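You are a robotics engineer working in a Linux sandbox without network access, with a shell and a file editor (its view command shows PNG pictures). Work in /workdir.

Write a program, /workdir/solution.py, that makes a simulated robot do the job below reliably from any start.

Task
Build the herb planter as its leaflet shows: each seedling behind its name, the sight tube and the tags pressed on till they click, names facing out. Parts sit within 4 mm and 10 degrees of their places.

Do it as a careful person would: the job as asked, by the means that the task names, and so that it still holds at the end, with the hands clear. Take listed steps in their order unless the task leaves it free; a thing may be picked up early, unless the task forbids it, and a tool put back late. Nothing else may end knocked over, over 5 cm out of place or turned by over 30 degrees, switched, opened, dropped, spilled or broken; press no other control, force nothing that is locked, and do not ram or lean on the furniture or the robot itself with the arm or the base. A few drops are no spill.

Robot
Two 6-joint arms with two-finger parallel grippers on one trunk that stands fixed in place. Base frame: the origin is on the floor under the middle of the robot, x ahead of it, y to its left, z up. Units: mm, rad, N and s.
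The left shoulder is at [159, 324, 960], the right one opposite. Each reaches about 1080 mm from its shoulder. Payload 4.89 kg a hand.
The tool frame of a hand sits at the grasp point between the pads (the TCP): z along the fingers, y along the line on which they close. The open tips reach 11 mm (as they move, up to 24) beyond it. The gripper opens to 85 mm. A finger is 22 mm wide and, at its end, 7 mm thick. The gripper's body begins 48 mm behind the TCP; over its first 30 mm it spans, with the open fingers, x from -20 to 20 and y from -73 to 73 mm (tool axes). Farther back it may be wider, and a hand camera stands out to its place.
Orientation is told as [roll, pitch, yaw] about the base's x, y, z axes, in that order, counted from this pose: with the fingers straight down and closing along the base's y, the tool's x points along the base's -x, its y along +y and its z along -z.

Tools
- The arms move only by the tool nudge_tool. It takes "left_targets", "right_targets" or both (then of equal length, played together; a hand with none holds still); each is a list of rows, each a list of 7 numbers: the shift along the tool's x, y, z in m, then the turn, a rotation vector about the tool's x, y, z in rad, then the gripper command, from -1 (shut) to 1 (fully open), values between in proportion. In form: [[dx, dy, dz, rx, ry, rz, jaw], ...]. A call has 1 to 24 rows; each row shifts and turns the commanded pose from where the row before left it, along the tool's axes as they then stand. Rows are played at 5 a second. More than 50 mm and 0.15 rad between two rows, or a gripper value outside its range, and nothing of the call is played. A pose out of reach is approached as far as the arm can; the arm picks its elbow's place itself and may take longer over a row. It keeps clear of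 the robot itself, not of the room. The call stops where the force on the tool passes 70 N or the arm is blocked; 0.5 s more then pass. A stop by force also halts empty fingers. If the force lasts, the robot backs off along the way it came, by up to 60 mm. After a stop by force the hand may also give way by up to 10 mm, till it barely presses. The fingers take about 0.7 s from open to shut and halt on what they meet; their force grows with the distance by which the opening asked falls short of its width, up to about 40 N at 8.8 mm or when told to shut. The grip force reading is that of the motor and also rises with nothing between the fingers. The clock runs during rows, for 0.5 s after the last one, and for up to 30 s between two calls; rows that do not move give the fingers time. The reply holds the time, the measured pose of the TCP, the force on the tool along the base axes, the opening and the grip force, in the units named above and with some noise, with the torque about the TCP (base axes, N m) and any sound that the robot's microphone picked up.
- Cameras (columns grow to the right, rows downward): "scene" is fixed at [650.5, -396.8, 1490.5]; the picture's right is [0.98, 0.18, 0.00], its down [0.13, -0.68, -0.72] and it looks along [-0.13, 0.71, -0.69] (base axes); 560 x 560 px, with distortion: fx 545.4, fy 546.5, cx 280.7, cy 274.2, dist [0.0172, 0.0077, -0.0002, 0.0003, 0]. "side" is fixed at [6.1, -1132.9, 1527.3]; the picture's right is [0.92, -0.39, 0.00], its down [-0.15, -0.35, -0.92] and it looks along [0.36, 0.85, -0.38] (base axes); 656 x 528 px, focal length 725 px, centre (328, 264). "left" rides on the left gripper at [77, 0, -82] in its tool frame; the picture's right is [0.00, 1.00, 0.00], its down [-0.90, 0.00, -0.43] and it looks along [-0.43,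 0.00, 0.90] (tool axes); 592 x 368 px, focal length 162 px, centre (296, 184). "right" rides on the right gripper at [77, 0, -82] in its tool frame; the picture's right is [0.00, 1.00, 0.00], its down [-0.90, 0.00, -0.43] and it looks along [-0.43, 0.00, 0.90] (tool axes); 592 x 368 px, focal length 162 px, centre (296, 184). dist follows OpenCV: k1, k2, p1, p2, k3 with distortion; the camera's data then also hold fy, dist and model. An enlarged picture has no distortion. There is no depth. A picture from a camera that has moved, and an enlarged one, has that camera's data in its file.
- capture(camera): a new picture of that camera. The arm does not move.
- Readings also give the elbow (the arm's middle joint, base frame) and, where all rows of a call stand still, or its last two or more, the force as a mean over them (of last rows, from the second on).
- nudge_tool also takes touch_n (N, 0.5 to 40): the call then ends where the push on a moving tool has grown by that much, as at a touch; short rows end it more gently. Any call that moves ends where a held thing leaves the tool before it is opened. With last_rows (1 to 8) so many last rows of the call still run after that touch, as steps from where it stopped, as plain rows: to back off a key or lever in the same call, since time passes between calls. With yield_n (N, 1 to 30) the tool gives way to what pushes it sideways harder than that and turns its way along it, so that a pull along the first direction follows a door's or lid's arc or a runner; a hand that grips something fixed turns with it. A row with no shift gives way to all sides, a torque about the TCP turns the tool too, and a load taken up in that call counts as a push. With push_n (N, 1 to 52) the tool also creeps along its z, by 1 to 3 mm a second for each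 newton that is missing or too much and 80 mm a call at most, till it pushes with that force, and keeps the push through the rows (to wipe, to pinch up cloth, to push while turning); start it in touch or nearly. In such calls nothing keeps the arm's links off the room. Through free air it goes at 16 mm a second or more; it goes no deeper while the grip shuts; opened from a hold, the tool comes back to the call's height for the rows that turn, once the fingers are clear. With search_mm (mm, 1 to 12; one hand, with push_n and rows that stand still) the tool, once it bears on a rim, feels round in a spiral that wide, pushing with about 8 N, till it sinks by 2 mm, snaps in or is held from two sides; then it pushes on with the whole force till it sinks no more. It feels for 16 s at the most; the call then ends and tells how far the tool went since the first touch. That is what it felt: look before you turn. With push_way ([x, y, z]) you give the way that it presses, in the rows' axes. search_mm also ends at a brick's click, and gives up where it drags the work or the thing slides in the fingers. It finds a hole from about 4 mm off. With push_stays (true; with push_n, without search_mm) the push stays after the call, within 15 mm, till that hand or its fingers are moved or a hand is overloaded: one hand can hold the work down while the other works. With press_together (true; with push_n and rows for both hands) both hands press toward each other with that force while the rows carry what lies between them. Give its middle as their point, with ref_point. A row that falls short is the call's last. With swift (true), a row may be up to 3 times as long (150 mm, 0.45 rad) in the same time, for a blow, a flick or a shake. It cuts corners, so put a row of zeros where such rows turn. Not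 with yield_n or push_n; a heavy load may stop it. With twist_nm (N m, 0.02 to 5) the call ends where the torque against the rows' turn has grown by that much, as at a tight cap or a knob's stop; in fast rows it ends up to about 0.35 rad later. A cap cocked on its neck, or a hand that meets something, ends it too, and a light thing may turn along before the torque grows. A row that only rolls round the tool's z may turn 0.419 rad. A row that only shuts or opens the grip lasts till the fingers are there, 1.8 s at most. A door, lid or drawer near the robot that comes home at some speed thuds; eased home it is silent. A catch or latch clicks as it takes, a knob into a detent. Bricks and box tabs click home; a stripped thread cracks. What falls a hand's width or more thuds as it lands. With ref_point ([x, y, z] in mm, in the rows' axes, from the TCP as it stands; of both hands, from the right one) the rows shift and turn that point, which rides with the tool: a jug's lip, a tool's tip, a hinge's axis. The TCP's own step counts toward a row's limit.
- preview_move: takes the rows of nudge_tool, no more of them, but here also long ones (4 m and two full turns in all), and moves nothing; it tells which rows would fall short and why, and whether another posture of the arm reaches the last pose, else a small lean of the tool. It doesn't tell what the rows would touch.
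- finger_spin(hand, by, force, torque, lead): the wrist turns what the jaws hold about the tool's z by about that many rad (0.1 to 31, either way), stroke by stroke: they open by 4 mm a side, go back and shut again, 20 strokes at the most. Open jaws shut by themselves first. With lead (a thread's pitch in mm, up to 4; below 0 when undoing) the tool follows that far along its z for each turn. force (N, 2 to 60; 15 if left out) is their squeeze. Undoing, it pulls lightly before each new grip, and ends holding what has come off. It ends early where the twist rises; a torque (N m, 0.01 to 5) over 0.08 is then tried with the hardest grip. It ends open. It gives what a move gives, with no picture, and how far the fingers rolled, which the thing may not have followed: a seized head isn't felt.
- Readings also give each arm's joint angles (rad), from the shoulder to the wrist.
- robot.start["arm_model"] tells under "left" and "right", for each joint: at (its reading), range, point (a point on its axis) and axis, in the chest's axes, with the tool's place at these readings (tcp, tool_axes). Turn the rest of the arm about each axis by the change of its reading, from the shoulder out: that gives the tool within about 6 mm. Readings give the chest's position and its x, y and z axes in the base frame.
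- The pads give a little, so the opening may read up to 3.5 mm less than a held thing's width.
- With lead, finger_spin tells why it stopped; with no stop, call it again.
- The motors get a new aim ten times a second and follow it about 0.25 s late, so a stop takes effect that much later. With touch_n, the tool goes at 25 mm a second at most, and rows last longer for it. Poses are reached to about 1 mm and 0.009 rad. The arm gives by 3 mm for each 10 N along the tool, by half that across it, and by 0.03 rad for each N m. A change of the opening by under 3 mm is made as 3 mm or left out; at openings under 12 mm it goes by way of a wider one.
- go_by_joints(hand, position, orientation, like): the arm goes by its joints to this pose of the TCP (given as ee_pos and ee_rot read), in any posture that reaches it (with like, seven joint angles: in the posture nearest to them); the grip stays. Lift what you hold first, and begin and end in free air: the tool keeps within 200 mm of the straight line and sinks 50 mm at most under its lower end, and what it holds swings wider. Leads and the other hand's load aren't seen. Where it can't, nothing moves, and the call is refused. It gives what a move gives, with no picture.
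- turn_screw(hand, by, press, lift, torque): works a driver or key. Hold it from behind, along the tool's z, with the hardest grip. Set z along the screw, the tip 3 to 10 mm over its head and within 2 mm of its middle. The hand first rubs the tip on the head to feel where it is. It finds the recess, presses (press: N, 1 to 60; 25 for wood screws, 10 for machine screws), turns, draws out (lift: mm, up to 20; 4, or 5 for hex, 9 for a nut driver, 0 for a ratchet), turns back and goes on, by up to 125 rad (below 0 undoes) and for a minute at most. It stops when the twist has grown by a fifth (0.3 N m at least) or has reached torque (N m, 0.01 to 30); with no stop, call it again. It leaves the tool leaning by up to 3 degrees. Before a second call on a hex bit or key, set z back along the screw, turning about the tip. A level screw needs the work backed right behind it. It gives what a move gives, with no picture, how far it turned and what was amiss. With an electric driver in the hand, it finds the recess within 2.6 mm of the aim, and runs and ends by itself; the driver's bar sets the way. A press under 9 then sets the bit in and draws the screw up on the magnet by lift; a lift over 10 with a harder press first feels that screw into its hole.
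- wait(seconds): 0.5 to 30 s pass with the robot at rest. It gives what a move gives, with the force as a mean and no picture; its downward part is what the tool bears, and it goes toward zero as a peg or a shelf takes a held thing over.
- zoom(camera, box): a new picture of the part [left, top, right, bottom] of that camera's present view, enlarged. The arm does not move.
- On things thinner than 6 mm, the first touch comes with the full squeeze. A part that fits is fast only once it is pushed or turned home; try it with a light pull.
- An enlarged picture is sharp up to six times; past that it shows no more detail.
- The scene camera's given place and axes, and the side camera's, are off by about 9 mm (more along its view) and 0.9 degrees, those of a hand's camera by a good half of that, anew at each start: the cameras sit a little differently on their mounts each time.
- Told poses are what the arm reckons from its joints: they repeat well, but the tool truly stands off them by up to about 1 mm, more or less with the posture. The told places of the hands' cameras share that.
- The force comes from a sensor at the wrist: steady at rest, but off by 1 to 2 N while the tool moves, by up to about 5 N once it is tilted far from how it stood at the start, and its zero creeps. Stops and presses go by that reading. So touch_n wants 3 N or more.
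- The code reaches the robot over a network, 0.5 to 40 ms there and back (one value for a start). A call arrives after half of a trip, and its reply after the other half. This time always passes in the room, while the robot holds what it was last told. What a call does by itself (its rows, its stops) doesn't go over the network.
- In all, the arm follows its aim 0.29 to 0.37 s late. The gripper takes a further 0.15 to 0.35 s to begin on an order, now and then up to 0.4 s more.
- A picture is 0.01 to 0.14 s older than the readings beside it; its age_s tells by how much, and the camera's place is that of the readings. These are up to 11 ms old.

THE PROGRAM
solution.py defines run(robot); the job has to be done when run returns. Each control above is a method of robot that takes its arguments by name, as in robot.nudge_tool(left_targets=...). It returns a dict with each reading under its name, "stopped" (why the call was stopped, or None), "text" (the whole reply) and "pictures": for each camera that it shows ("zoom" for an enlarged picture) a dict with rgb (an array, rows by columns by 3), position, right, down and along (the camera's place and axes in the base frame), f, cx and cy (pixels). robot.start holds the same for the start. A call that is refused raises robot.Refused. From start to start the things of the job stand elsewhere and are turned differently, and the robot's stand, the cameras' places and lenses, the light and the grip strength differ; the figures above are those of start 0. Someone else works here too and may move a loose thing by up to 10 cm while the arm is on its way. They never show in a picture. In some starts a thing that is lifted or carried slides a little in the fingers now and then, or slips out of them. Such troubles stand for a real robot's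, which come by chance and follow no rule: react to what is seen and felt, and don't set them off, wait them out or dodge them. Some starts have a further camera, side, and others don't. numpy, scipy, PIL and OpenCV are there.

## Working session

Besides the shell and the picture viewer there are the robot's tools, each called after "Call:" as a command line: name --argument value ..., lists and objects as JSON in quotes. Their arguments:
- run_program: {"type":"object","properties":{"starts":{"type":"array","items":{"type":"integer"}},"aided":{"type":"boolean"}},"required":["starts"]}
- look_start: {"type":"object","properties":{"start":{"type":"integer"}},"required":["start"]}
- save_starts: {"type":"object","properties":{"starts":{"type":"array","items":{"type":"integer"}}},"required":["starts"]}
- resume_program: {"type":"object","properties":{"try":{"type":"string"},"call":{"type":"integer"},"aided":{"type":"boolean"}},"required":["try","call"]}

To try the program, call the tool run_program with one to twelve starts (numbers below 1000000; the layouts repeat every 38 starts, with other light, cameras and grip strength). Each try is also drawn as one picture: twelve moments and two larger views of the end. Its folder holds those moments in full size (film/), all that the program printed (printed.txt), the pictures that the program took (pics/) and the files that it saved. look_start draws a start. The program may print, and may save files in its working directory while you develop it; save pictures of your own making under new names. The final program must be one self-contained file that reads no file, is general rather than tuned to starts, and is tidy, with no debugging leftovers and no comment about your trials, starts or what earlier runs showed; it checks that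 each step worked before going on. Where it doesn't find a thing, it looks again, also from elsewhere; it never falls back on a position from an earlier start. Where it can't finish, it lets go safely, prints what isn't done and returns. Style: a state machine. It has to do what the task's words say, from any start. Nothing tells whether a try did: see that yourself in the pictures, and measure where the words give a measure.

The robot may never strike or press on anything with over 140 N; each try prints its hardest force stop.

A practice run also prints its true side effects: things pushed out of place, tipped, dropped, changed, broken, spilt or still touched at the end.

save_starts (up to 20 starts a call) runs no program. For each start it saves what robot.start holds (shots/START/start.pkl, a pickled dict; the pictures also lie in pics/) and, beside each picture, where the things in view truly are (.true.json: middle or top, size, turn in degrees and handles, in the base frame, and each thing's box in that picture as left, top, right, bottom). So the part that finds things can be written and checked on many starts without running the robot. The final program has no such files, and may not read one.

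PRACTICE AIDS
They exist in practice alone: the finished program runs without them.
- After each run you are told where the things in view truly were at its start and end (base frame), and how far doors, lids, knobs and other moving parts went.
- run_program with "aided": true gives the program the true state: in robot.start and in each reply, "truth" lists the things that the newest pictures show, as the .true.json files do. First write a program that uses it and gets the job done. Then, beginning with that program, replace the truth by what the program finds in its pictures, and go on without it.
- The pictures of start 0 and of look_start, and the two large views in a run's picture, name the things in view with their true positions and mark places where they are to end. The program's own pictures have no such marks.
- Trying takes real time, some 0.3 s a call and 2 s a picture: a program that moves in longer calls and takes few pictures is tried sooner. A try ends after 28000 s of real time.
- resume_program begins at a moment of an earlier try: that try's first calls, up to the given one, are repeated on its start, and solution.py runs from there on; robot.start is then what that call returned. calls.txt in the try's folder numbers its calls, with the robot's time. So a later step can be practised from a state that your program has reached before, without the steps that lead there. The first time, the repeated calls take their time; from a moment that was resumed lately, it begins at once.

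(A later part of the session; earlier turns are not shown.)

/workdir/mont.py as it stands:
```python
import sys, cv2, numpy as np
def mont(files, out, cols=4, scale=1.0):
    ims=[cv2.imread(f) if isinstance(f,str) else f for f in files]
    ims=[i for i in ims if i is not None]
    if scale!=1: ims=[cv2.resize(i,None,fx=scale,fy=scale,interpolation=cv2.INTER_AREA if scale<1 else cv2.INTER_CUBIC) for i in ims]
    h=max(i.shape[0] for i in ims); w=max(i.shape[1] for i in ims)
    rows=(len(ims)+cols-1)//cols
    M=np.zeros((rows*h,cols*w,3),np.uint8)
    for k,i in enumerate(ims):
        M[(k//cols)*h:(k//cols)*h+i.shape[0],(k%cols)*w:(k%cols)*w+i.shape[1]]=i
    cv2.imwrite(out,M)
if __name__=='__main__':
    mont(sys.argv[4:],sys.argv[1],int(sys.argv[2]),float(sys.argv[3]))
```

Call:
run_program --starts '[0,1,5,7,10,14,15,18,21,23,27,31]' --aided true

```text
start 0: the program ran to its end; ended at 39 s after 31 calls; force stops 0; side effects: none; picture: runs/007_start0/film.png
truly, at the start (base frame, mm): planter trough middle [756.0, 346.0, 772.0], turned 93.0 degrees; planter deck middle [627.0, 276.0, 751.0], turned -98.0 degrees; felt wick middle [521.0, 595.0, 753.0], turned -142.0 degrees; herb pot middle [835.0, 606.0, 765.0], turned 171.0 degrees; basil seedling middle [646.0, 74.0, 791.0], turned -60.0 degrees; felt wick middle [461.0, 223.0, 753.0], turned 7.0 degrees; herb pot middle [590.0, 589.0, 765.0], turned 0.0 degrees; coriander seedling middle [786.0, 147.0, 791.0], turned -67.0 degrees; felt wick middle [622.0, 514.0, 753.0], turned 158.0 degrees; herb pot middle [519.0, 443.0, 765.0], turned 56.0 degrees; chive seedling middle [853.0, 2.0, 791.0], turned -90.0 degrees; water float middle [759.0, 558.0, 783.0], turned 3.0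 degrees; purple name tag middle [498.0, 99.0, 748.0], turned 96.0 degrees; green name tag middle [558.0, 69.0, 748.0], turned 73.0 degrees; yellow name tag middle [500.0, 290.0, 757.0], turned -93.0 degrees; sight tube middle [610.0, 447.0, 763.0], turned -74.0 degrees
truly, at the end (base frame, mm): planter trough middle [756.0, 346.0, 772.0], turned 93.0 degrees; planter deck middle [627.0, 276.0, 751.0], turned -98.0 degrees; felt wick middle [521.0, 595.0, 753.0], turned -142.0 degrees; herb pot middle [835.0, 606.0, 765.0], turned 171.0 degrees; basil seedling middle [646.0, 74.0, 791.0], turned -60.0 degrees; felt wick middle [461.0, 223.0, 753.0], turned 7.0 degrees; herb pot middle [590.0, 589.0, 765.0], turned 0.0 degrees; coriander seedling middle [786.0, 147.0, 791.0], turned -67.0 degrees; felt wick middle [622.0, 514.0, 753.0], turned 158.0 degrees; herb pot middle [519.0, 443.0, 765.0], turned 56.0 degrees; chive seedling middle [853.0, 2.0, 791.0], turned -90.0 degrees; water float middle [759.0, 558.0, 783.0], turned 3.0 degrees; purple name tag middle [498.0, 99.0, 748.0], turned 96.0 degrees; green name tag middle [558.0, 69.0, 748.0], turned 73.0 degrees; yellow name tag middle [500.0, 290.0, 757.0], turned -93.0 degrees; sight tube middle [610.0, 447.0, 763.0], turned -74.0 degrees

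start 1: the program ran to its end; ended at 38 s after 31 calls; force stops 0; side effects: none; picture: runs/007_start1/film.png
truly, at the start (base frame, mm): planter trough middle [681.0, 295.0, 772.0], turned -90.0 degrees; planter deck middle [561.0, 253.0, 751.0], turned -88.0 degrees; felt wick middle [470.0, 382.0, 753.0], turned 87.0 degrees; herb pot middle [808.0, 577.0, 765.0], turned -179.0 degrees; basil seedling middle [600.0, -23.0, 791.0], turned -76.0 degrees; felt wick middle [516.0, 427.0, 753.0], turned 150.0 degrees; herb pot middle [665.0, 515.0, 765.0], turned 134.0 degrees; coriander seedling middle [650.0, 46.0, 791.0], turned -78.0 degrees; felt wick middle [507.0, 494.0, 753.0], turned 63.0 degrees; herb pot middle [658.0, 614.0, 765.0], turned 26.0 degrees; chive seedling middle [721.0, 52.0, 791.0], turned -77.0 degrees; water float middle [761.0, 345.0, 783.0], turned -2.0 degrees; purple name tag middle [482.0, 127.0, 748.0], turned 69.0 degrees; green name tag middle [549.0, 15.0, 757.0], turned -86.0 degrees; yellow name tag middle [483.0, 306.0, 748.0], turned -11.0 degrees; sight tube middle [451.0, 466.0, 753.0], turned 113.0 degrees
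truly, at the end (base frame, mm): planter trough middle [681.0, 295.0, 772.0], turned -90.0 degrees; planter deck middle [561.0, 253.0, 751.0], turned -88.0 degrees; felt wick middle [470.0, 382.0, 753.0], turned 87.0 degrees; herb pot middle [808.0, 577.0, 765.0], turned -179.0 degrees; basil seedling middle [600.0, -23.0, 791.0], turned -76.0 degrees; felt wick middle [516.0, 427.0, 753.0], turned 150.0 degrees; herb pot middle [665.0, 515.0, 765.0], turned 134.0 degrees; coriander seedling middle [650.0, 46.0, 791.0], turned -78.0 degrees; felt wick middle [507.0, 494.0, 753.0], turned 63.0 degrees; herb pot middle [658.0, 614.0, 765.0], turned 26.0 degrees; chive seedling middle [721.0, 52.0, 791.0], turned -77.0 degrees; water float middle [761.0, 345.0, 783.0], turned -2.0 degrees; purple name tag middle [482.0, 127.0, 748.0], turned 69.0 degrees; green name tag middle [549.0, 15.0, 757.0], turned -86.0 degrees; yellow name tag middle [483.0, 306.0, 748.0], turned -11.0 degrees; sight tube middle [451.0, 466.0, 753.0], turned 113.0 degrees

start 5: the program ran to its end; ended at 36 s after 31 calls; force stops 0; side effects: none; picture: runs/007_start5/film.png
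truly, at the start (base frame, mm): planter trough middle [626.0, 384.0, 772.0], turned -88.0 degrees; planter deck middle [519.0, 345.0, 751.0], turned -90.0 degrees; felt wick middle [600.0, 639.0, 753.0], turned -175.0 degrees; herb pot middle [760.0, 598.0, 765.0], turned -19.0 degrees; basil seedling middle [592.0, 38.0, 791.0], turned -156.0 degrees; felt wick middle [415.0, 93.0, 753.0], turned -92.0 degrees; herb pot middle [680.0, 573.0, 765.0], turned -90.0 degrees; coriander seedling middle [660.0, 155.0, 791.0], turned -101.0 degrees; felt wick middle [394.0, 515.0, 753.0], turned 169.0 degrees; herb pot middle [536.0, 608.0, 765.0], turned 67.0 degrees; chive seedling middle [589.0, 165.0, 791.0], turned -102.0 degrees; water float middle [457.0, 601.0, 783.0], turned 164.0 degrees; purple name tag middle [453.0, 220.0, 757.0], turned -110.0 degrees; green name tag middle [517.0, 106.0, 757.0], turned -116.0 degrees; yellow name tag middle [407.0, 305.0, 748.0], turned -130.0 degrees; sight tube middle [493.0, 523.0, 753.0], turned -35.0 degrees
truly, at the end (base frame, mm): planter trough middle [626.0, 384.0, 772.0], turned -88.0 degrees; planter deck middle [519.0, 345.0, 751.0], turned -90.0 degrees; felt wick middle [600.0, 639.0, 753.0], turned -175.0 degrees; herb pot middle [760.0, 598.0, 765.0], turned -19.0 degrees; basil seedling middle [592.0, 38.0, 791.0], turned -156.0 degrees; felt wick middle [415.0, 93.0, 753.0], turned -92.0 degrees; herb pot middle [680.0, 573.0, 765.0], turned -90.0 degrees; coriander seedling middle [660.0, 155.0, 791.0], turned -101.0 degrees; felt wick middle [394.0, 515.0, 753.0], turned 169.0 degrees; herb pot middle [536.0, 608.0, 765.0], turned 67.0 degrees; chive seedling middle [589.0, 165.0, 791.0], turned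 -102.0 degrees; water float middle [457.0, 601.0, 783.0], turned 164.0 degrees; purple name tag middle [453.0, 220.0, 757.0], turned -110.0 degrees; green name tag middle [517.0, 106.0, 757.0], turned -116.0 degrees; yellow name tag middle [407.0, 305.0, 748.0], turned -130.0 degrees; sight tube middle [493.0, 523.0, 753.0], turned -35.0 degrees

start 7: the program ran to its end; ended at 38 s after 31 calls; force stops 0; side effects: none; picture: runs/007_start7/film.png
truly, at the start (base frame, mm): planter trough middle [673.0, 305.0, 772.0], turned -88.0 degrees; planter deck middle [569.0, 295.0, 751.0], turned -90.0 degrees; felt wick middle [485.0, 356.0, 753.0], turned 10.0 degrees; herb pot middle [615.0, 516.0, 765.0], turned 107.0 degrees; basil seedling middle [644.0, 62.0, 791.0], turned 169.0 degrees; felt wick middle [763.0, 289.0, 753.0], turned 100.0 degrees; herb pot middle [459.0, 487.0, 765.0], turned 175.0 degrees; coriander seedling middle [708.0, 103.0, 791.0], turned -75.0 degrees; felt wick middle [467.0, 403.0, 753.0], turned -53.0 degrees; herb pot middle [451.0, 571.0, 765.0], turned 85.0 degrees; chive seedling middle [614.0, -23.0, 791.0], turned -81.0 degrees; water float middle [636.0, 585.0, 783.0], turned -22.0 degrees; purple name tag middle [489.0, 120.0, 748.0], turned 99.0 degrees; green name tag middle [549.0, 120.0, 757.0], turned -72.0 degrees; yellow name tag middle [472.0, 257.0, 748.0], turned -151.0 degrees; sight tube middle [526.0, 499.0, 763.0], turned -102.0 degrees
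truly, at the end (base frame, mm): planter trough middle [673.0, 305.0, 772.0], turned -88.0 degrees; planter deck middle [569.0, 295.0, 751.0], turned -90.0 degrees; felt wick middle [485.0, 356.0, 753.0], turned 10.0 degrees; herb pot middle [615.0, 516.0, 765.0], turned 107.0 degrees; basil seedling middle [644.0, 62.0, 791.0], turned 169.0 degrees; felt wick middle [763.0, 289.0, 753.0], turned 100.0 degrees; herb pot middle [459.0, 487.0, 765.0], turned 175.0 degrees; coriander seedling middle [708.0, 103.0, 791.0], turned -75.0 degrees; felt wick middle [467.0, 403.0, 753.0], turned -53.0 degrees; herb pot middle [451.0, 571.0, 765.0], turned 85.0 degrees; chive seedling middle [614.0, -23.0, 791.0], turned -81.0 degrees; water float middle [636.0, 585.0, 783.0], turned -22.0 degrees; purple name tag middle [489.0, 120.0, 748.0], turned 99.0 degrees; green name tag middle [549.0, 120.0, 757.0], turned -72.0 degrees; yellow name tag middle [472.0, 257.0, 748.0], turned -151.0 degrees; sight tube middle [526.0, 499.0, 763.0], turned -102.0 degrees

start 10: the program ran to its end; ended at 38 s after 31 calls; force stops 0; side effects: none; picture: runs/007_start10/film.png
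truly, at the start (base frame, mm): planter trough middle [738.0, 289.0, 772.0], turned -92.0 degrees; planter deck middle [631.0, 297.0, 751.0], turned -90.0 degrees; felt wick middle [488.0, 475.0, 753.0], turned -168.0 degrees; herb pot middle [722.0, 578.0, 765.0], turned -91.0 degrees; basil seedling middle [584.0, 0.0, 791.0], turned -69.0 degrees; felt wick middle [656.0, 482.0, 753.0], turned -119.0 degrees; herb pot middle [776.0, 498.0, 765.0], turned -115.0 degrees; coriander seedling middle [757.0, 83.0, 791.0], turned 32.0 degrees; felt wick middle [488.0, 205.0, 753.0], turned 170.0 degrees; herb pot middle [615.0, 580.0, 765.0], turned 30.0 degrees; chive seedling middle [861.0, 22.0, 791.0], turned -77.0 degrees; water float middle [547.0, 424.0, 783.0], turned -77.0 degrees; purple name tag middle [555.0, 186.0, 748.0], turned 39.0 degrees; green name tag middle [682.0, 45.0, 748.0], turned -103.0 degrees; yellow name tag middle [522.0, 278.0, 748.0], turned -133.0 degrees; sight tube middle [602.0, 479.0, 753.0], turned 1.0 degrees
truly, at the end (base frame, mm): planter trough middle [738.0, 289.0, 772.0], turned -92.0 degrees; planter deck middle [631.0, 297.0, 751.0], turned -90.0 degrees; felt wick middle [488.0, 475.0, 753.0], turned -168.0 degrees; herb pot middle [722.0, 578.0, 765.0], turned -91.0 degrees; basil seedling middle [584.0, 0.0, 791.0], turned -69.0 degrees; felt wick middle [656.0, 482.0, 753.0], turned -119.0 degrees; herb pot middle [776.0, 498.0, 765.0], turned -115.0 degrees; coriander seedling middle [757.0, 83.0, 791.0], turned 32.0 degrees; felt wick middle [488.0, 205.0, 753.0], turned 170.0 degrees; herb pot middle [615.0, 580.0, 765.0], turned 30.0 degrees; chive seedling middle [861.0, 22.0, 791.0], turned -77.0 degrees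; water float middle [547.0, 424.0, 783.0], turned -77.0 degrees; purple name tag middle [555.0, 186.0, 748.0], turned 39.0 degrees; green name tag middle [682.0, 45.0, 748.0], turned -103.0 degrees; yellow name tag middle [522.0, 278.0, 748.0], turned -133.0 degrees; sight tube middle [602.0, 479.0, 753.0], turned 1.0 degrees

start 14: the program ran to its end; ended at 40 s after 31 calls; force stops 0; side effects: none; picture: runs/007_start14/film.png
truly, at the start (base frame, mm): planter trough middle [670.0, 250.0, 772.0], turned -90.0 degrees; planter deck middle [569.0, 245.0, 751.0], turned -90.0 degrees; felt wick middle [494.0, 420.0, 753.0], turned 114.0 degrees; herb pot middle [864.0, 515.0, 765.0], turned -61.0 degrees; basil seedling middle [582.0, -49.0, 791.0], turned 47.0 degrees; felt wick middle [644.0, 533.0, 753.0], turned 156.0 degrees; herb pot middle [638.0, 467.0, 765.0], turned 64.0 degrees; coriander seedling middle [620.0, 43.0, 791.0], turned -58.0 degrees; felt wick middle [505.0, 285.0, 753.0], turned 104.0 degrees; herb pot middle [723.0, 520.0, 765.0], turned -85.0 degrees; chive seedling middle [718.0, 74.0, 791.0], turned -93.0 degrees; water float middle [440.0, 410.0, 783.0], turned -113.0 degrees; purple name tag middle [475.0, 159.0, 757.0], turned -58.0 degrees; green name tag middle [509.0, 51.0, 757.0], turned -88.0 degrees; yellow name tag middle [447.0, 318.0, 748.0], turned 137.0 degrees; sight tube middle [537.0, 495.0, 753.0], turned -44.0 degrees
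truly, at the end (base frame, mm): planter trough middle [670.0, 250.0, 772.0], turned -90.0 degrees; planter deck middle [569.0, 245.0, 751.0], turned -90.0 degrees; felt wick middle [494.0, 420.0, 753.0], turned 114.0 degrees; herb pot middle [864.0, 515.0, 765.0], turned -61.0 degrees; basil seedling middle [582.0, -49.0, 791.0], turned 47.0 degrees; felt wick middle [644.0, 533.0, 753.0], turned 156.0 degrees; herb pot middle [638.0, 467.0, 765.0], turned 64.0 degrees; coriander seedling middle [620.0, 43.0, 791.0], turned -58.0 degrees; felt wick middle [505.0, 285.0, 753.0], turned 104.0 degrees; herb pot middle [723.0, 520.0, 765.0], turned -85.0 degrees; chive seedling middle [718.0, 74.0, 791.0], turned -93.0 degrees; water float middle [440.0, 410.0, 783.0], turned -113.0 degrees; purple name tag middle [475.0, 159.0, 757.0], turned -58.0 degrees; green name tag middle [509.0, 51.0, 757.0], turned -88.0 degrees; yellow name tag middle [447.0, 318.0, 748.0], turned 137.0 degrees; sight tube middle [537.0, 495.0, 753.0], turned -44.0 degrees

start 15: the program ran to its end; ended at 38 s after 31 calls; force stops 0; side effects: none; picture: runs/007_start15/film.png
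truly, at the start (base frame, mm): planter trough middle [579.0, 394.0, 772.0], turned -93.0 degrees; planter deck middle [462.0, 400.0, 751.0], turned -94.0 degrees; felt wick middle [342.0, 470.0, 753.0], turned -163.0 degrees; herb pot middle [544.0, 609.0, 765.0], turned -154.0 degrees; basil seedling middle [487.0, 199.0, 791.0], turned -85.0 degrees; felt wick middle [337.0, 524.0, 753.0], turned 159.0 degrees; herb pot middle [387.0, 588.0, 765.0], turned 95.0 degrees; coriander seedling middle [595.0, 192.0, 791.0], turned -45.0 degrees; felt wick middle [384.0, 459.0, 753.0], turned -7.0 degrees; herb pot middle [726.0, 672.0, 765.0], turned -108.0 degrees; chive seedling middle [575.0, 106.0, 791.0], turned -128.0 degrees; water float middle [376.0, 696.0, 783.0], turned 1.0 degrees; purple name tag middle [346.0, 273.0, 757.0], turned -104.0 degrees; green name tag middle [410.0, 182.0, 748.0], turned 44.0 degrees; yellow name tag middle [355.0, 357.0, 748.0], turned -156.0 degrees; sight tube middle [522.0, 687.0, 753.0], turned -2.0 degrees
truly, at the end (base frame, mm): planter trough middle [579.0, 394.0, 772.0], turned -93.0 degrees; planter deck middle [462.0, 400.0, 751.0], turned -94.0 degrees; felt wick middle [342.0, 470.0, 753.0], turned -163.0 degrees; herb pot middle [544.0, 609.0, 765.0], turned -154.0 degrees; basil seedling middle [487.0, 199.0, 791.0], turned -85.0 degrees; felt wick middle [337.0, 524.0, 753.0], turned 159.0 degrees; herb pot middle [387.0, 588.0, 765.0], turned 95.0 degrees; coriander seedling middle [595.0, 192.0, 791.0], turned -45.0 degrees; felt wick middle [384.0, 459.0, 753.0], turned -7.0 degrees; herb pot middle [726.0, 672.0, 765.0], turned -108.0 degrees; chive seedling middle [575.0, 106.0, 791.0], turned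 -128.0 degrees; water float middle [376.0, 696.0, 783.0], turned 1.0 degrees; purple name tag middle [346.0, 273.0, 757.0], turned -104.0 degrees; green name tag middle [410.0, 182.0, 748.0], turned 44.0 degrees; yellow name tag middle [355.0, 357.0, 748.0], turned -156.0 degrees; sight tube middle [522.0, 687.0, 753.0], turned -2.0 degrees

start 18: the program ran to its end; ended at 37 s after 31 calls; force stops 0; side effects: none; picture: runs/007_start18/film.png
truly, at the start (base frame, mm): planter trough middle [765.0, 358.0, 772.0], turned -92.0 degrees; planter deck middle [635.0, 326.0, 751.0], turned -93.0 degrees; felt wick middle [583.0, 613.0, 753.0], turned 172.0 degrees; herb pot middle [804.0, 621.0, 765.0], turned -13.0 degrees; basil seedling middle [716.0, 56.0, 791.0], turned -93.0 degrees; felt wick middle [484.0, 633.0, 753.0], turned -92.0 degrees; herb pot middle [794.0, 546.0, 765.0], turned -94.0 degrees; coriander seedling middle [765.0, 145.0, 791.0], turned -94.0 degrees; felt wick middle [672.0, 657.0, 753.0], turned -16.0 degrees; herb pot middle [709.0, 595.0, 765.0], turned 176.0 degrees; chive seedling middle [640.0, 62.0, 791.0], turned -83.0 degrees; water float middle [553.0, 400.0, 783.0], turned 2.0 degrees; purple name tag middle [551.0, 215.0, 748.0], turned 12.0 degrees; green name tag middle [552.0, 120.0, 748.0], turned 82.0 degrees; yellow name tag middle [524.0, 287.0, 748.0], turned 114.0 degrees; sight tube middle [513.0, 456.0, 753.0], turned 98.0 degrees
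truly, at the end (base frame, mm): planter trough middle [765.0, 358.0, 772.0], turned -92.0 degrees; planter deck middle [635.0, 326.0, 751.0], turned -93.0 degrees; felt wick middle [583.0, 613.0, 753.0], turned 172.0 degrees; herb pot middle [804.0, 621.0, 765.0], turned -13.0 degrees; basil seedling middle [716.0, 56.0, 791.0], turned -93.0 degrees; felt wick middle [484.0, 633.0, 753.0], turned -92.0 degrees; herb pot middle [794.0, 546.0, 765.0], turned -94.0 degrees; coriander seedling middle [765.0, 145.0, 791.0], turned -94.0 degrees; felt wick middle [672.0, 657.0, 753.0], turned -16.0 degrees; herb pot middle [709.0, 595.0, 765.0], turned 176.0 degrees; chive seedling middle [640.0, 62.0, 791.0], turned -83.0 degrees; water float middle [553.0, 400.0, 783.0], turned 2.0 degrees; purple name tag middle [551.0, 215.0, 748.0], turned 12.0 degrees; green name tag middle [552.0, 120.0, 748.0], turned 82.0 degrees; yellow name tag middle [524.0, 287.0, 748.0], turned 114.0 degrees; sight tube middle [513.0, 456.0, 753.0], turned 98.0 degrees

start 21: the program ran to its end; ended at 36 s after 31 calls; force stops 0; side effects: none; picture: runs/007_start21/film.png
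truly, at the start (base frame, mm): planter trough middle [581.0, 395.0, 772.0], turned -90.0 degrees; planter deck middle [448.0, 354.0, 751.0], turned -92.0 degrees; felt wick middle [443.0, 516.0, 753.0], turned -106.0 degrees; herb pot middle [574.0, 664.0, 765.0], turned -85.0 degrees; basil seedling middle [546.0, 84.0, 791.0], turned -82.0 degrees; felt wick middle [333.0, 695.0, 753.0], turned -20.0 degrees; herb pot middle [727.0, 669.0, 765.0], turned -89.0 degrees; coriander seedling middle [596.0, 169.0, 791.0], turned -90.0 degrees; felt wick middle [466.0, 187.0, 753.0], turned -121.0 degrees; herb pot middle [533.0, 584.0, 765.0], turned -54.0 degrees; chive seedling middle [697.0, 123.0, 791.0], turned -76.0 degrees; water float middle [660.0, 339.0, 783.0], turned 13.0 degrees; purple name tag middle [377.0, 238.0, 748.0], turned 76.0 degrees; green name tag middle [382.0, 161.0, 757.0], turned -113.0 degrees; yellow name tag middle [336.0, 366.0, 757.0], turned -114.0 degrees; sight tube middle [416.0, 579.0, 753.0], turned -32.0 degrees
truly, at the end (base frame, mm): planter trough middle [581.0, 395.0, 772.0], turned -90.0 degrees; planter deck middle [448.0, 354.0, 751.0], turned -92.0 degrees; felt wick middle [443.0, 516.0, 753.0], turned -106.0 degrees; herb pot middle [574.0, 664.0, 765.0], turned -85.0 degrees; basil seedling middle [546.0, 84.0, 791.0], turned -82.0 degrees; felt wick middle [333.0, 695.0, 753.0], turned -20.0 degrees; herb pot middle [727.0, 669.0, 765.0], turned -89.0 degrees; coriander seedling middle [596.0, 169.0, 791.0], turned -90.0 degrees; felt wick middle [466.0, 187.0, 753.0], turned -121.0 degrees; herb pot middle [533.0, 584.0, 765.0], turned -54.0 degrees; chive seedling middle [697.0, 123.0, 791.0], turned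 -76.0 degrees; water float middle [660.0, 339.0, 783.0], turned 13.0 degrees; purple name tag middle [377.0, 238.0, 748.0], turned 76.0 degrees; green name tag middle [382.0, 161.0, 757.0], turned -113.0 degrees; yellow name tag middle [336.0, 366.0, 757.0], turned -114.0 degrees; sight tube middle [416.0, 579.0, 753.0], turned -32.0 degrees

start 23: the program ran to its end; ended at 38 s after 31 calls; force stops 0; side effects: none; picture: runs/007_start23/film.png
truly, at the start (base frame, mm): planter trough middle [731.0, 345.0, 772.0], turned -90.0 degrees; planter deck middle [598.0, 298.0, 751.0], turned -84.0 degrees; felt wick middle [863.0, 624.0, 753.0], turned -145.0 degrees; herb pot middle [584.0, 661.0, 765.0], turned 126.0 degrees; basil seedling middle [701.0, 128.0, 791.0], turned -113.0 degrees; felt wick middle [493.0, 434.0, 753.0], turned -67.0 degrees; herb pot middle [792.0, 580.0, 765.0], turned -4.0 degrees; coriander seedling middle [779.0, 172.0, 791.0], turned -76.0 degrees; felt wick middle [533.0, 528.0, 753.0], turned -3.0 degrees; herb pot middle [698.0, 587.0, 765.0], turned -146.0 degrees; chive seedling middle [696.0, 49.0, 791.0], turned -82.0 degrees; water float middle [781.0, 512.0, 783.0], turned -156.0 degrees; purple name tag middle [512.0, 201.0, 757.0], turned -91.0 degrees; green name tag middle [592.0, 121.0, 748.0], turned 110.0 degrees; yellow name tag middle [502.0, 369.0, 757.0], turned -101.0 degrees; sight tube middle [583.0, 541.0, 753.0], turned 97.0 degrees
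truly, at the end (base frame, mm): planter trough middle [731.0, 345.0, 772.0], turned -90.0 degrees; planter deck middle [598.0, 298.0, 751.0], turned -84.0 degrees; felt wick middle [863.0, 624.0, 753.0], turned -145.0 degrees; herb pot middle [584.0, 661.0, 765.0], turned 126.0 degrees; basil seedling middle [701.0, 128.0, 791.0], turned -113.0 degrees; felt wick middle [493.0, 434.0, 753.0], turned -67.0 degrees; herb pot middle [792.0, 580.0, 765.0], turned -4.0 degrees; coriander seedling middle [779.0, 172.0, 791.0], turned -76.0 degrees; felt wick middle [533.0, 528.0, 753.0], turned -3.0 degrees; herb pot middle [698.0, 587.0, 765.0], turned -146.0 degrees; chive seedling middle [696.0, 49.0, 791.0], turned -82.0 degrees; water float middle [781.0, 512.0, 783.0], turned -156.0 degrees; purple name tag middle [512.0, 201.0, 757.0], turned -91.0 degrees; green name tag middle [592.0, 121.0, 748.0], turned 110.0 degrees; yellow name tag middle [502.0, 369.0, 757.0], turned -101.0 degrees; sight tube middle [583.0, 541.0, 753.0], turned 97.0 degrees

start 27: the program ran to its end; ended at 38 s after 31 calls; force stops 0; side effects: none; picture: runs/007_start27/film.png
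truly, at the start (base frame, mm): planter trough middle [611.0, 442.0, 772.0], turned -89.0 degrees; planter deck middle [471.0, 421.0, 751.0], turned -93.0 degrees; felt wick middle [395.0, 434.0, 753.0], turned 147.0 degrees; herb pot middle [383.0, 583.0, 765.0], turned 0.0 degrees; basil seedling middle [524.0, 187.0, 791.0], turned -116.0 degrees; felt wick middle [464.0, 628.0, 753.0], turned 26.0 degrees; herb pot middle [621.0, 622.0, 765.0], turned 175.0 degrees; coriander seedling middle [651.0, 242.0, 791.0], turned -105.0 degrees; felt wick middle [344.0, 507.0, 753.0], turned -165.0 degrees; herb pot middle [673.0, 749.0, 765.0], turned 133.0 degrees; chive seedling middle [635.0, 131.0, 791.0], turned -90.0 degrees; water float middle [357.0, 705.0, 783.0], turned -77.0 degrees; purple name tag middle [353.0, 267.0, 748.0], turned 47.0 degrees; green name tag middle [442.0, 191.0, 757.0], turned -98.0 degrees; yellow name tag middle [382.0, 344.0, 757.0], turned -101.0 degrees; sight tube middle [504.0, 704.0, 753.0], turned 35.0 degrees
truly, at the end (base frame, mm): planter trough middle [611.0, 442.0, 772.0], turned -89.0 degrees; planter deck middle [471.0, 421.0, 751.0], turned -93.0 degrees; felt wick middle [395.0, 434.0, 753.0], turned 147.0 degrees; herb pot middle [383.0, 583.0, 765.0], turned 0.0 degrees; basil seedling middle [524.0, 187.0, 791.0], turned -116.0 degrees; felt wick middle [464.0, 628.0, 753.0], turned 26.0 degrees; herb pot middle [621.0, 622.0, 765.0], turned 175.0 degrees; coriander seedling middle [651.0, 242.0, 791.0], turned -105.0 degrees; felt wick middle [344.0, 507.0, 753.0], turned -165.0 degrees; herb pot middle [673.0, 749.0, 765.0], turned 133.0 degrees; chive seedling middle [635.0, 131.0, 791.0], turned -90.0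 degrees; water float middle [357.0, 705.0, 783.0], turned -77.0 degrees; purple name tag middle [353.0, 267.0, 748.0], turned 47.0 degrees; green name tag middle [442.0, 191.0, 757.0], turned -98.0 degrees; yellow name tag middle [382.0, 344.0, 757.0], turned -101.0 degrees; sight tube middle [504.0, 704.0, 753.0], turned 35.0 degrees

start 31: the program ran to its end; ended at 39 s after 31 calls; force stops 0; side effects: none; picture: runs/007_start31/film.png
truly, at the start (base frame, mm): planter trough middle [731.0, 245.0, 772.0], turned -90.0 degrees; planter deck middle [619.0, 245.0, 751.0], turned -90.0 degrees; felt wick middle [607.0, 424.0, 753.0], turned 74.0 degrees; herb pot middle [612.0, 545.0, 765.0], turned 69.0 degrees; basil seedling middle [676.0, -54.0, 791.0], turned -119.0 degrees; felt wick middle [813.0, 396.0, 753.0], turned 92.0 degrees; herb pot middle [499.0, 464.0, 765.0], turned 147.0 degrees; coriander seedling middle [770.0, 43.0, 791.0], turned -98.0 degrees; felt wick middle [823.0, 328.0, 753.0], turned -12.0 degrees; herb pot middle [726.0, 478.0, 765.0], turned 59.0 degrees; chive seedling middle [840.0, 14.0, 791.0], turned -103.0 degrees; water float middle [478.0, 297.0, 783.0], turned -94.0 degrees; purple name tag middle [535.0, 100.0, 748.0], turned -81.0 degrees; green name tag middle [558.0, -7.0, 748.0], turned 159.0 degrees; yellow name tag middle [493.0, 205.0, 748.0], turned 115.0 degrees; sight tube middle [654.0, 473.0, 763.0], turned -88.0 degrees
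truly, at the end (base frame, mm): planter trough middle [731.0, 245.0, 772.0], turned -90.0 degrees; planter deck middle [619.0, 245.0, 751.0], turned -90.0 degrees; felt wick middle [607.0, 424.0, 753.0], turned 74.0 degrees; herb pot middle [612.0, 545.0, 765.0], turned 69.0 degrees; basil seedling middle [676.0, -54.0, 791.0], turned -119.0 degrees; felt wick middle [813.0, 396.0, 753.0], turned 92.0 degrees; herb pot middle [499.0, 464.0, 765.0], turned 147.0 degrees; coriander seedling middle [770.0, 43.0, 791.0], turned -98.0 degrees; felt wick middle [823.0, 328.0, 753.0], turned -12.0 degrees; herb pot middle [726.0, 478.0, 765.0], turned 59.0 degrees; chive seedling middle [840.0, 14.0, 791.0], turned -103.0 degrees; water float middle [478.0, 297.0, 783.0], turned -94.0 degrees; purple name tag middle [535.0, 100.0, 748.0], turned -81.0 degrees; green name tag middle [558.0, -7.0, 748.0], turned 159.0 degrees; yellow name tag middle [493.0, 205.0, 748.0], turned 115.0 degrees; sight tube middle [654.0, 473.0, 763.0], turned -88.0 degrees
```

```bash
cd /workdir; ls runs
```

```text
002_start1
004_start4
005_start4
006_start4
007_start0
007_start1
007_start10
007_start14
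007_start15
007_start18
007_start21
007_start23
007_start27
007_start31
007_start5
007_start7
```

```bash
cd /workdir
python3 - <<'E'
import pickle,glob
from mont import mont
ims=[]
for s in (0,18,27):
    S=pickle.load(open(f'runs/007_start{s}/shots.pkl','rb'))
    ims+=[x['pic']['rgb'][...,::-1] for x in S[:5]]+[S[8]['pic']['rgb'][...,::-1]]
    print(S[1]['pic']['rgb'].shape,S[1]['pic']['f'],S[1]['pic']['cx'],S[1]['pic']['cy'],[x['read']['left_ee_pos'] for x in S[5:8]])
mont(ims,'v/a.png',3)
E
```

```text
(368, 592, 3) 283.1 296.0 322.3 [[691.5, 310.1, 930.1], [690.9, 310.6, 930.3], [691.4, 311.6, 930.0]]
(368, 592, 3) 283.1 296.0 322.3 [[700.0, 342.0, 930.0], [699.9, 341.9, 930.0], [700.0, 341.8, 930.0]]
(368, 592, 3) 283.1 296.0 322.3 [[541.8, 431.1, 930.2], [540.1, 431.9, 930.0], [541.6, 431.4, 930.2]]
```

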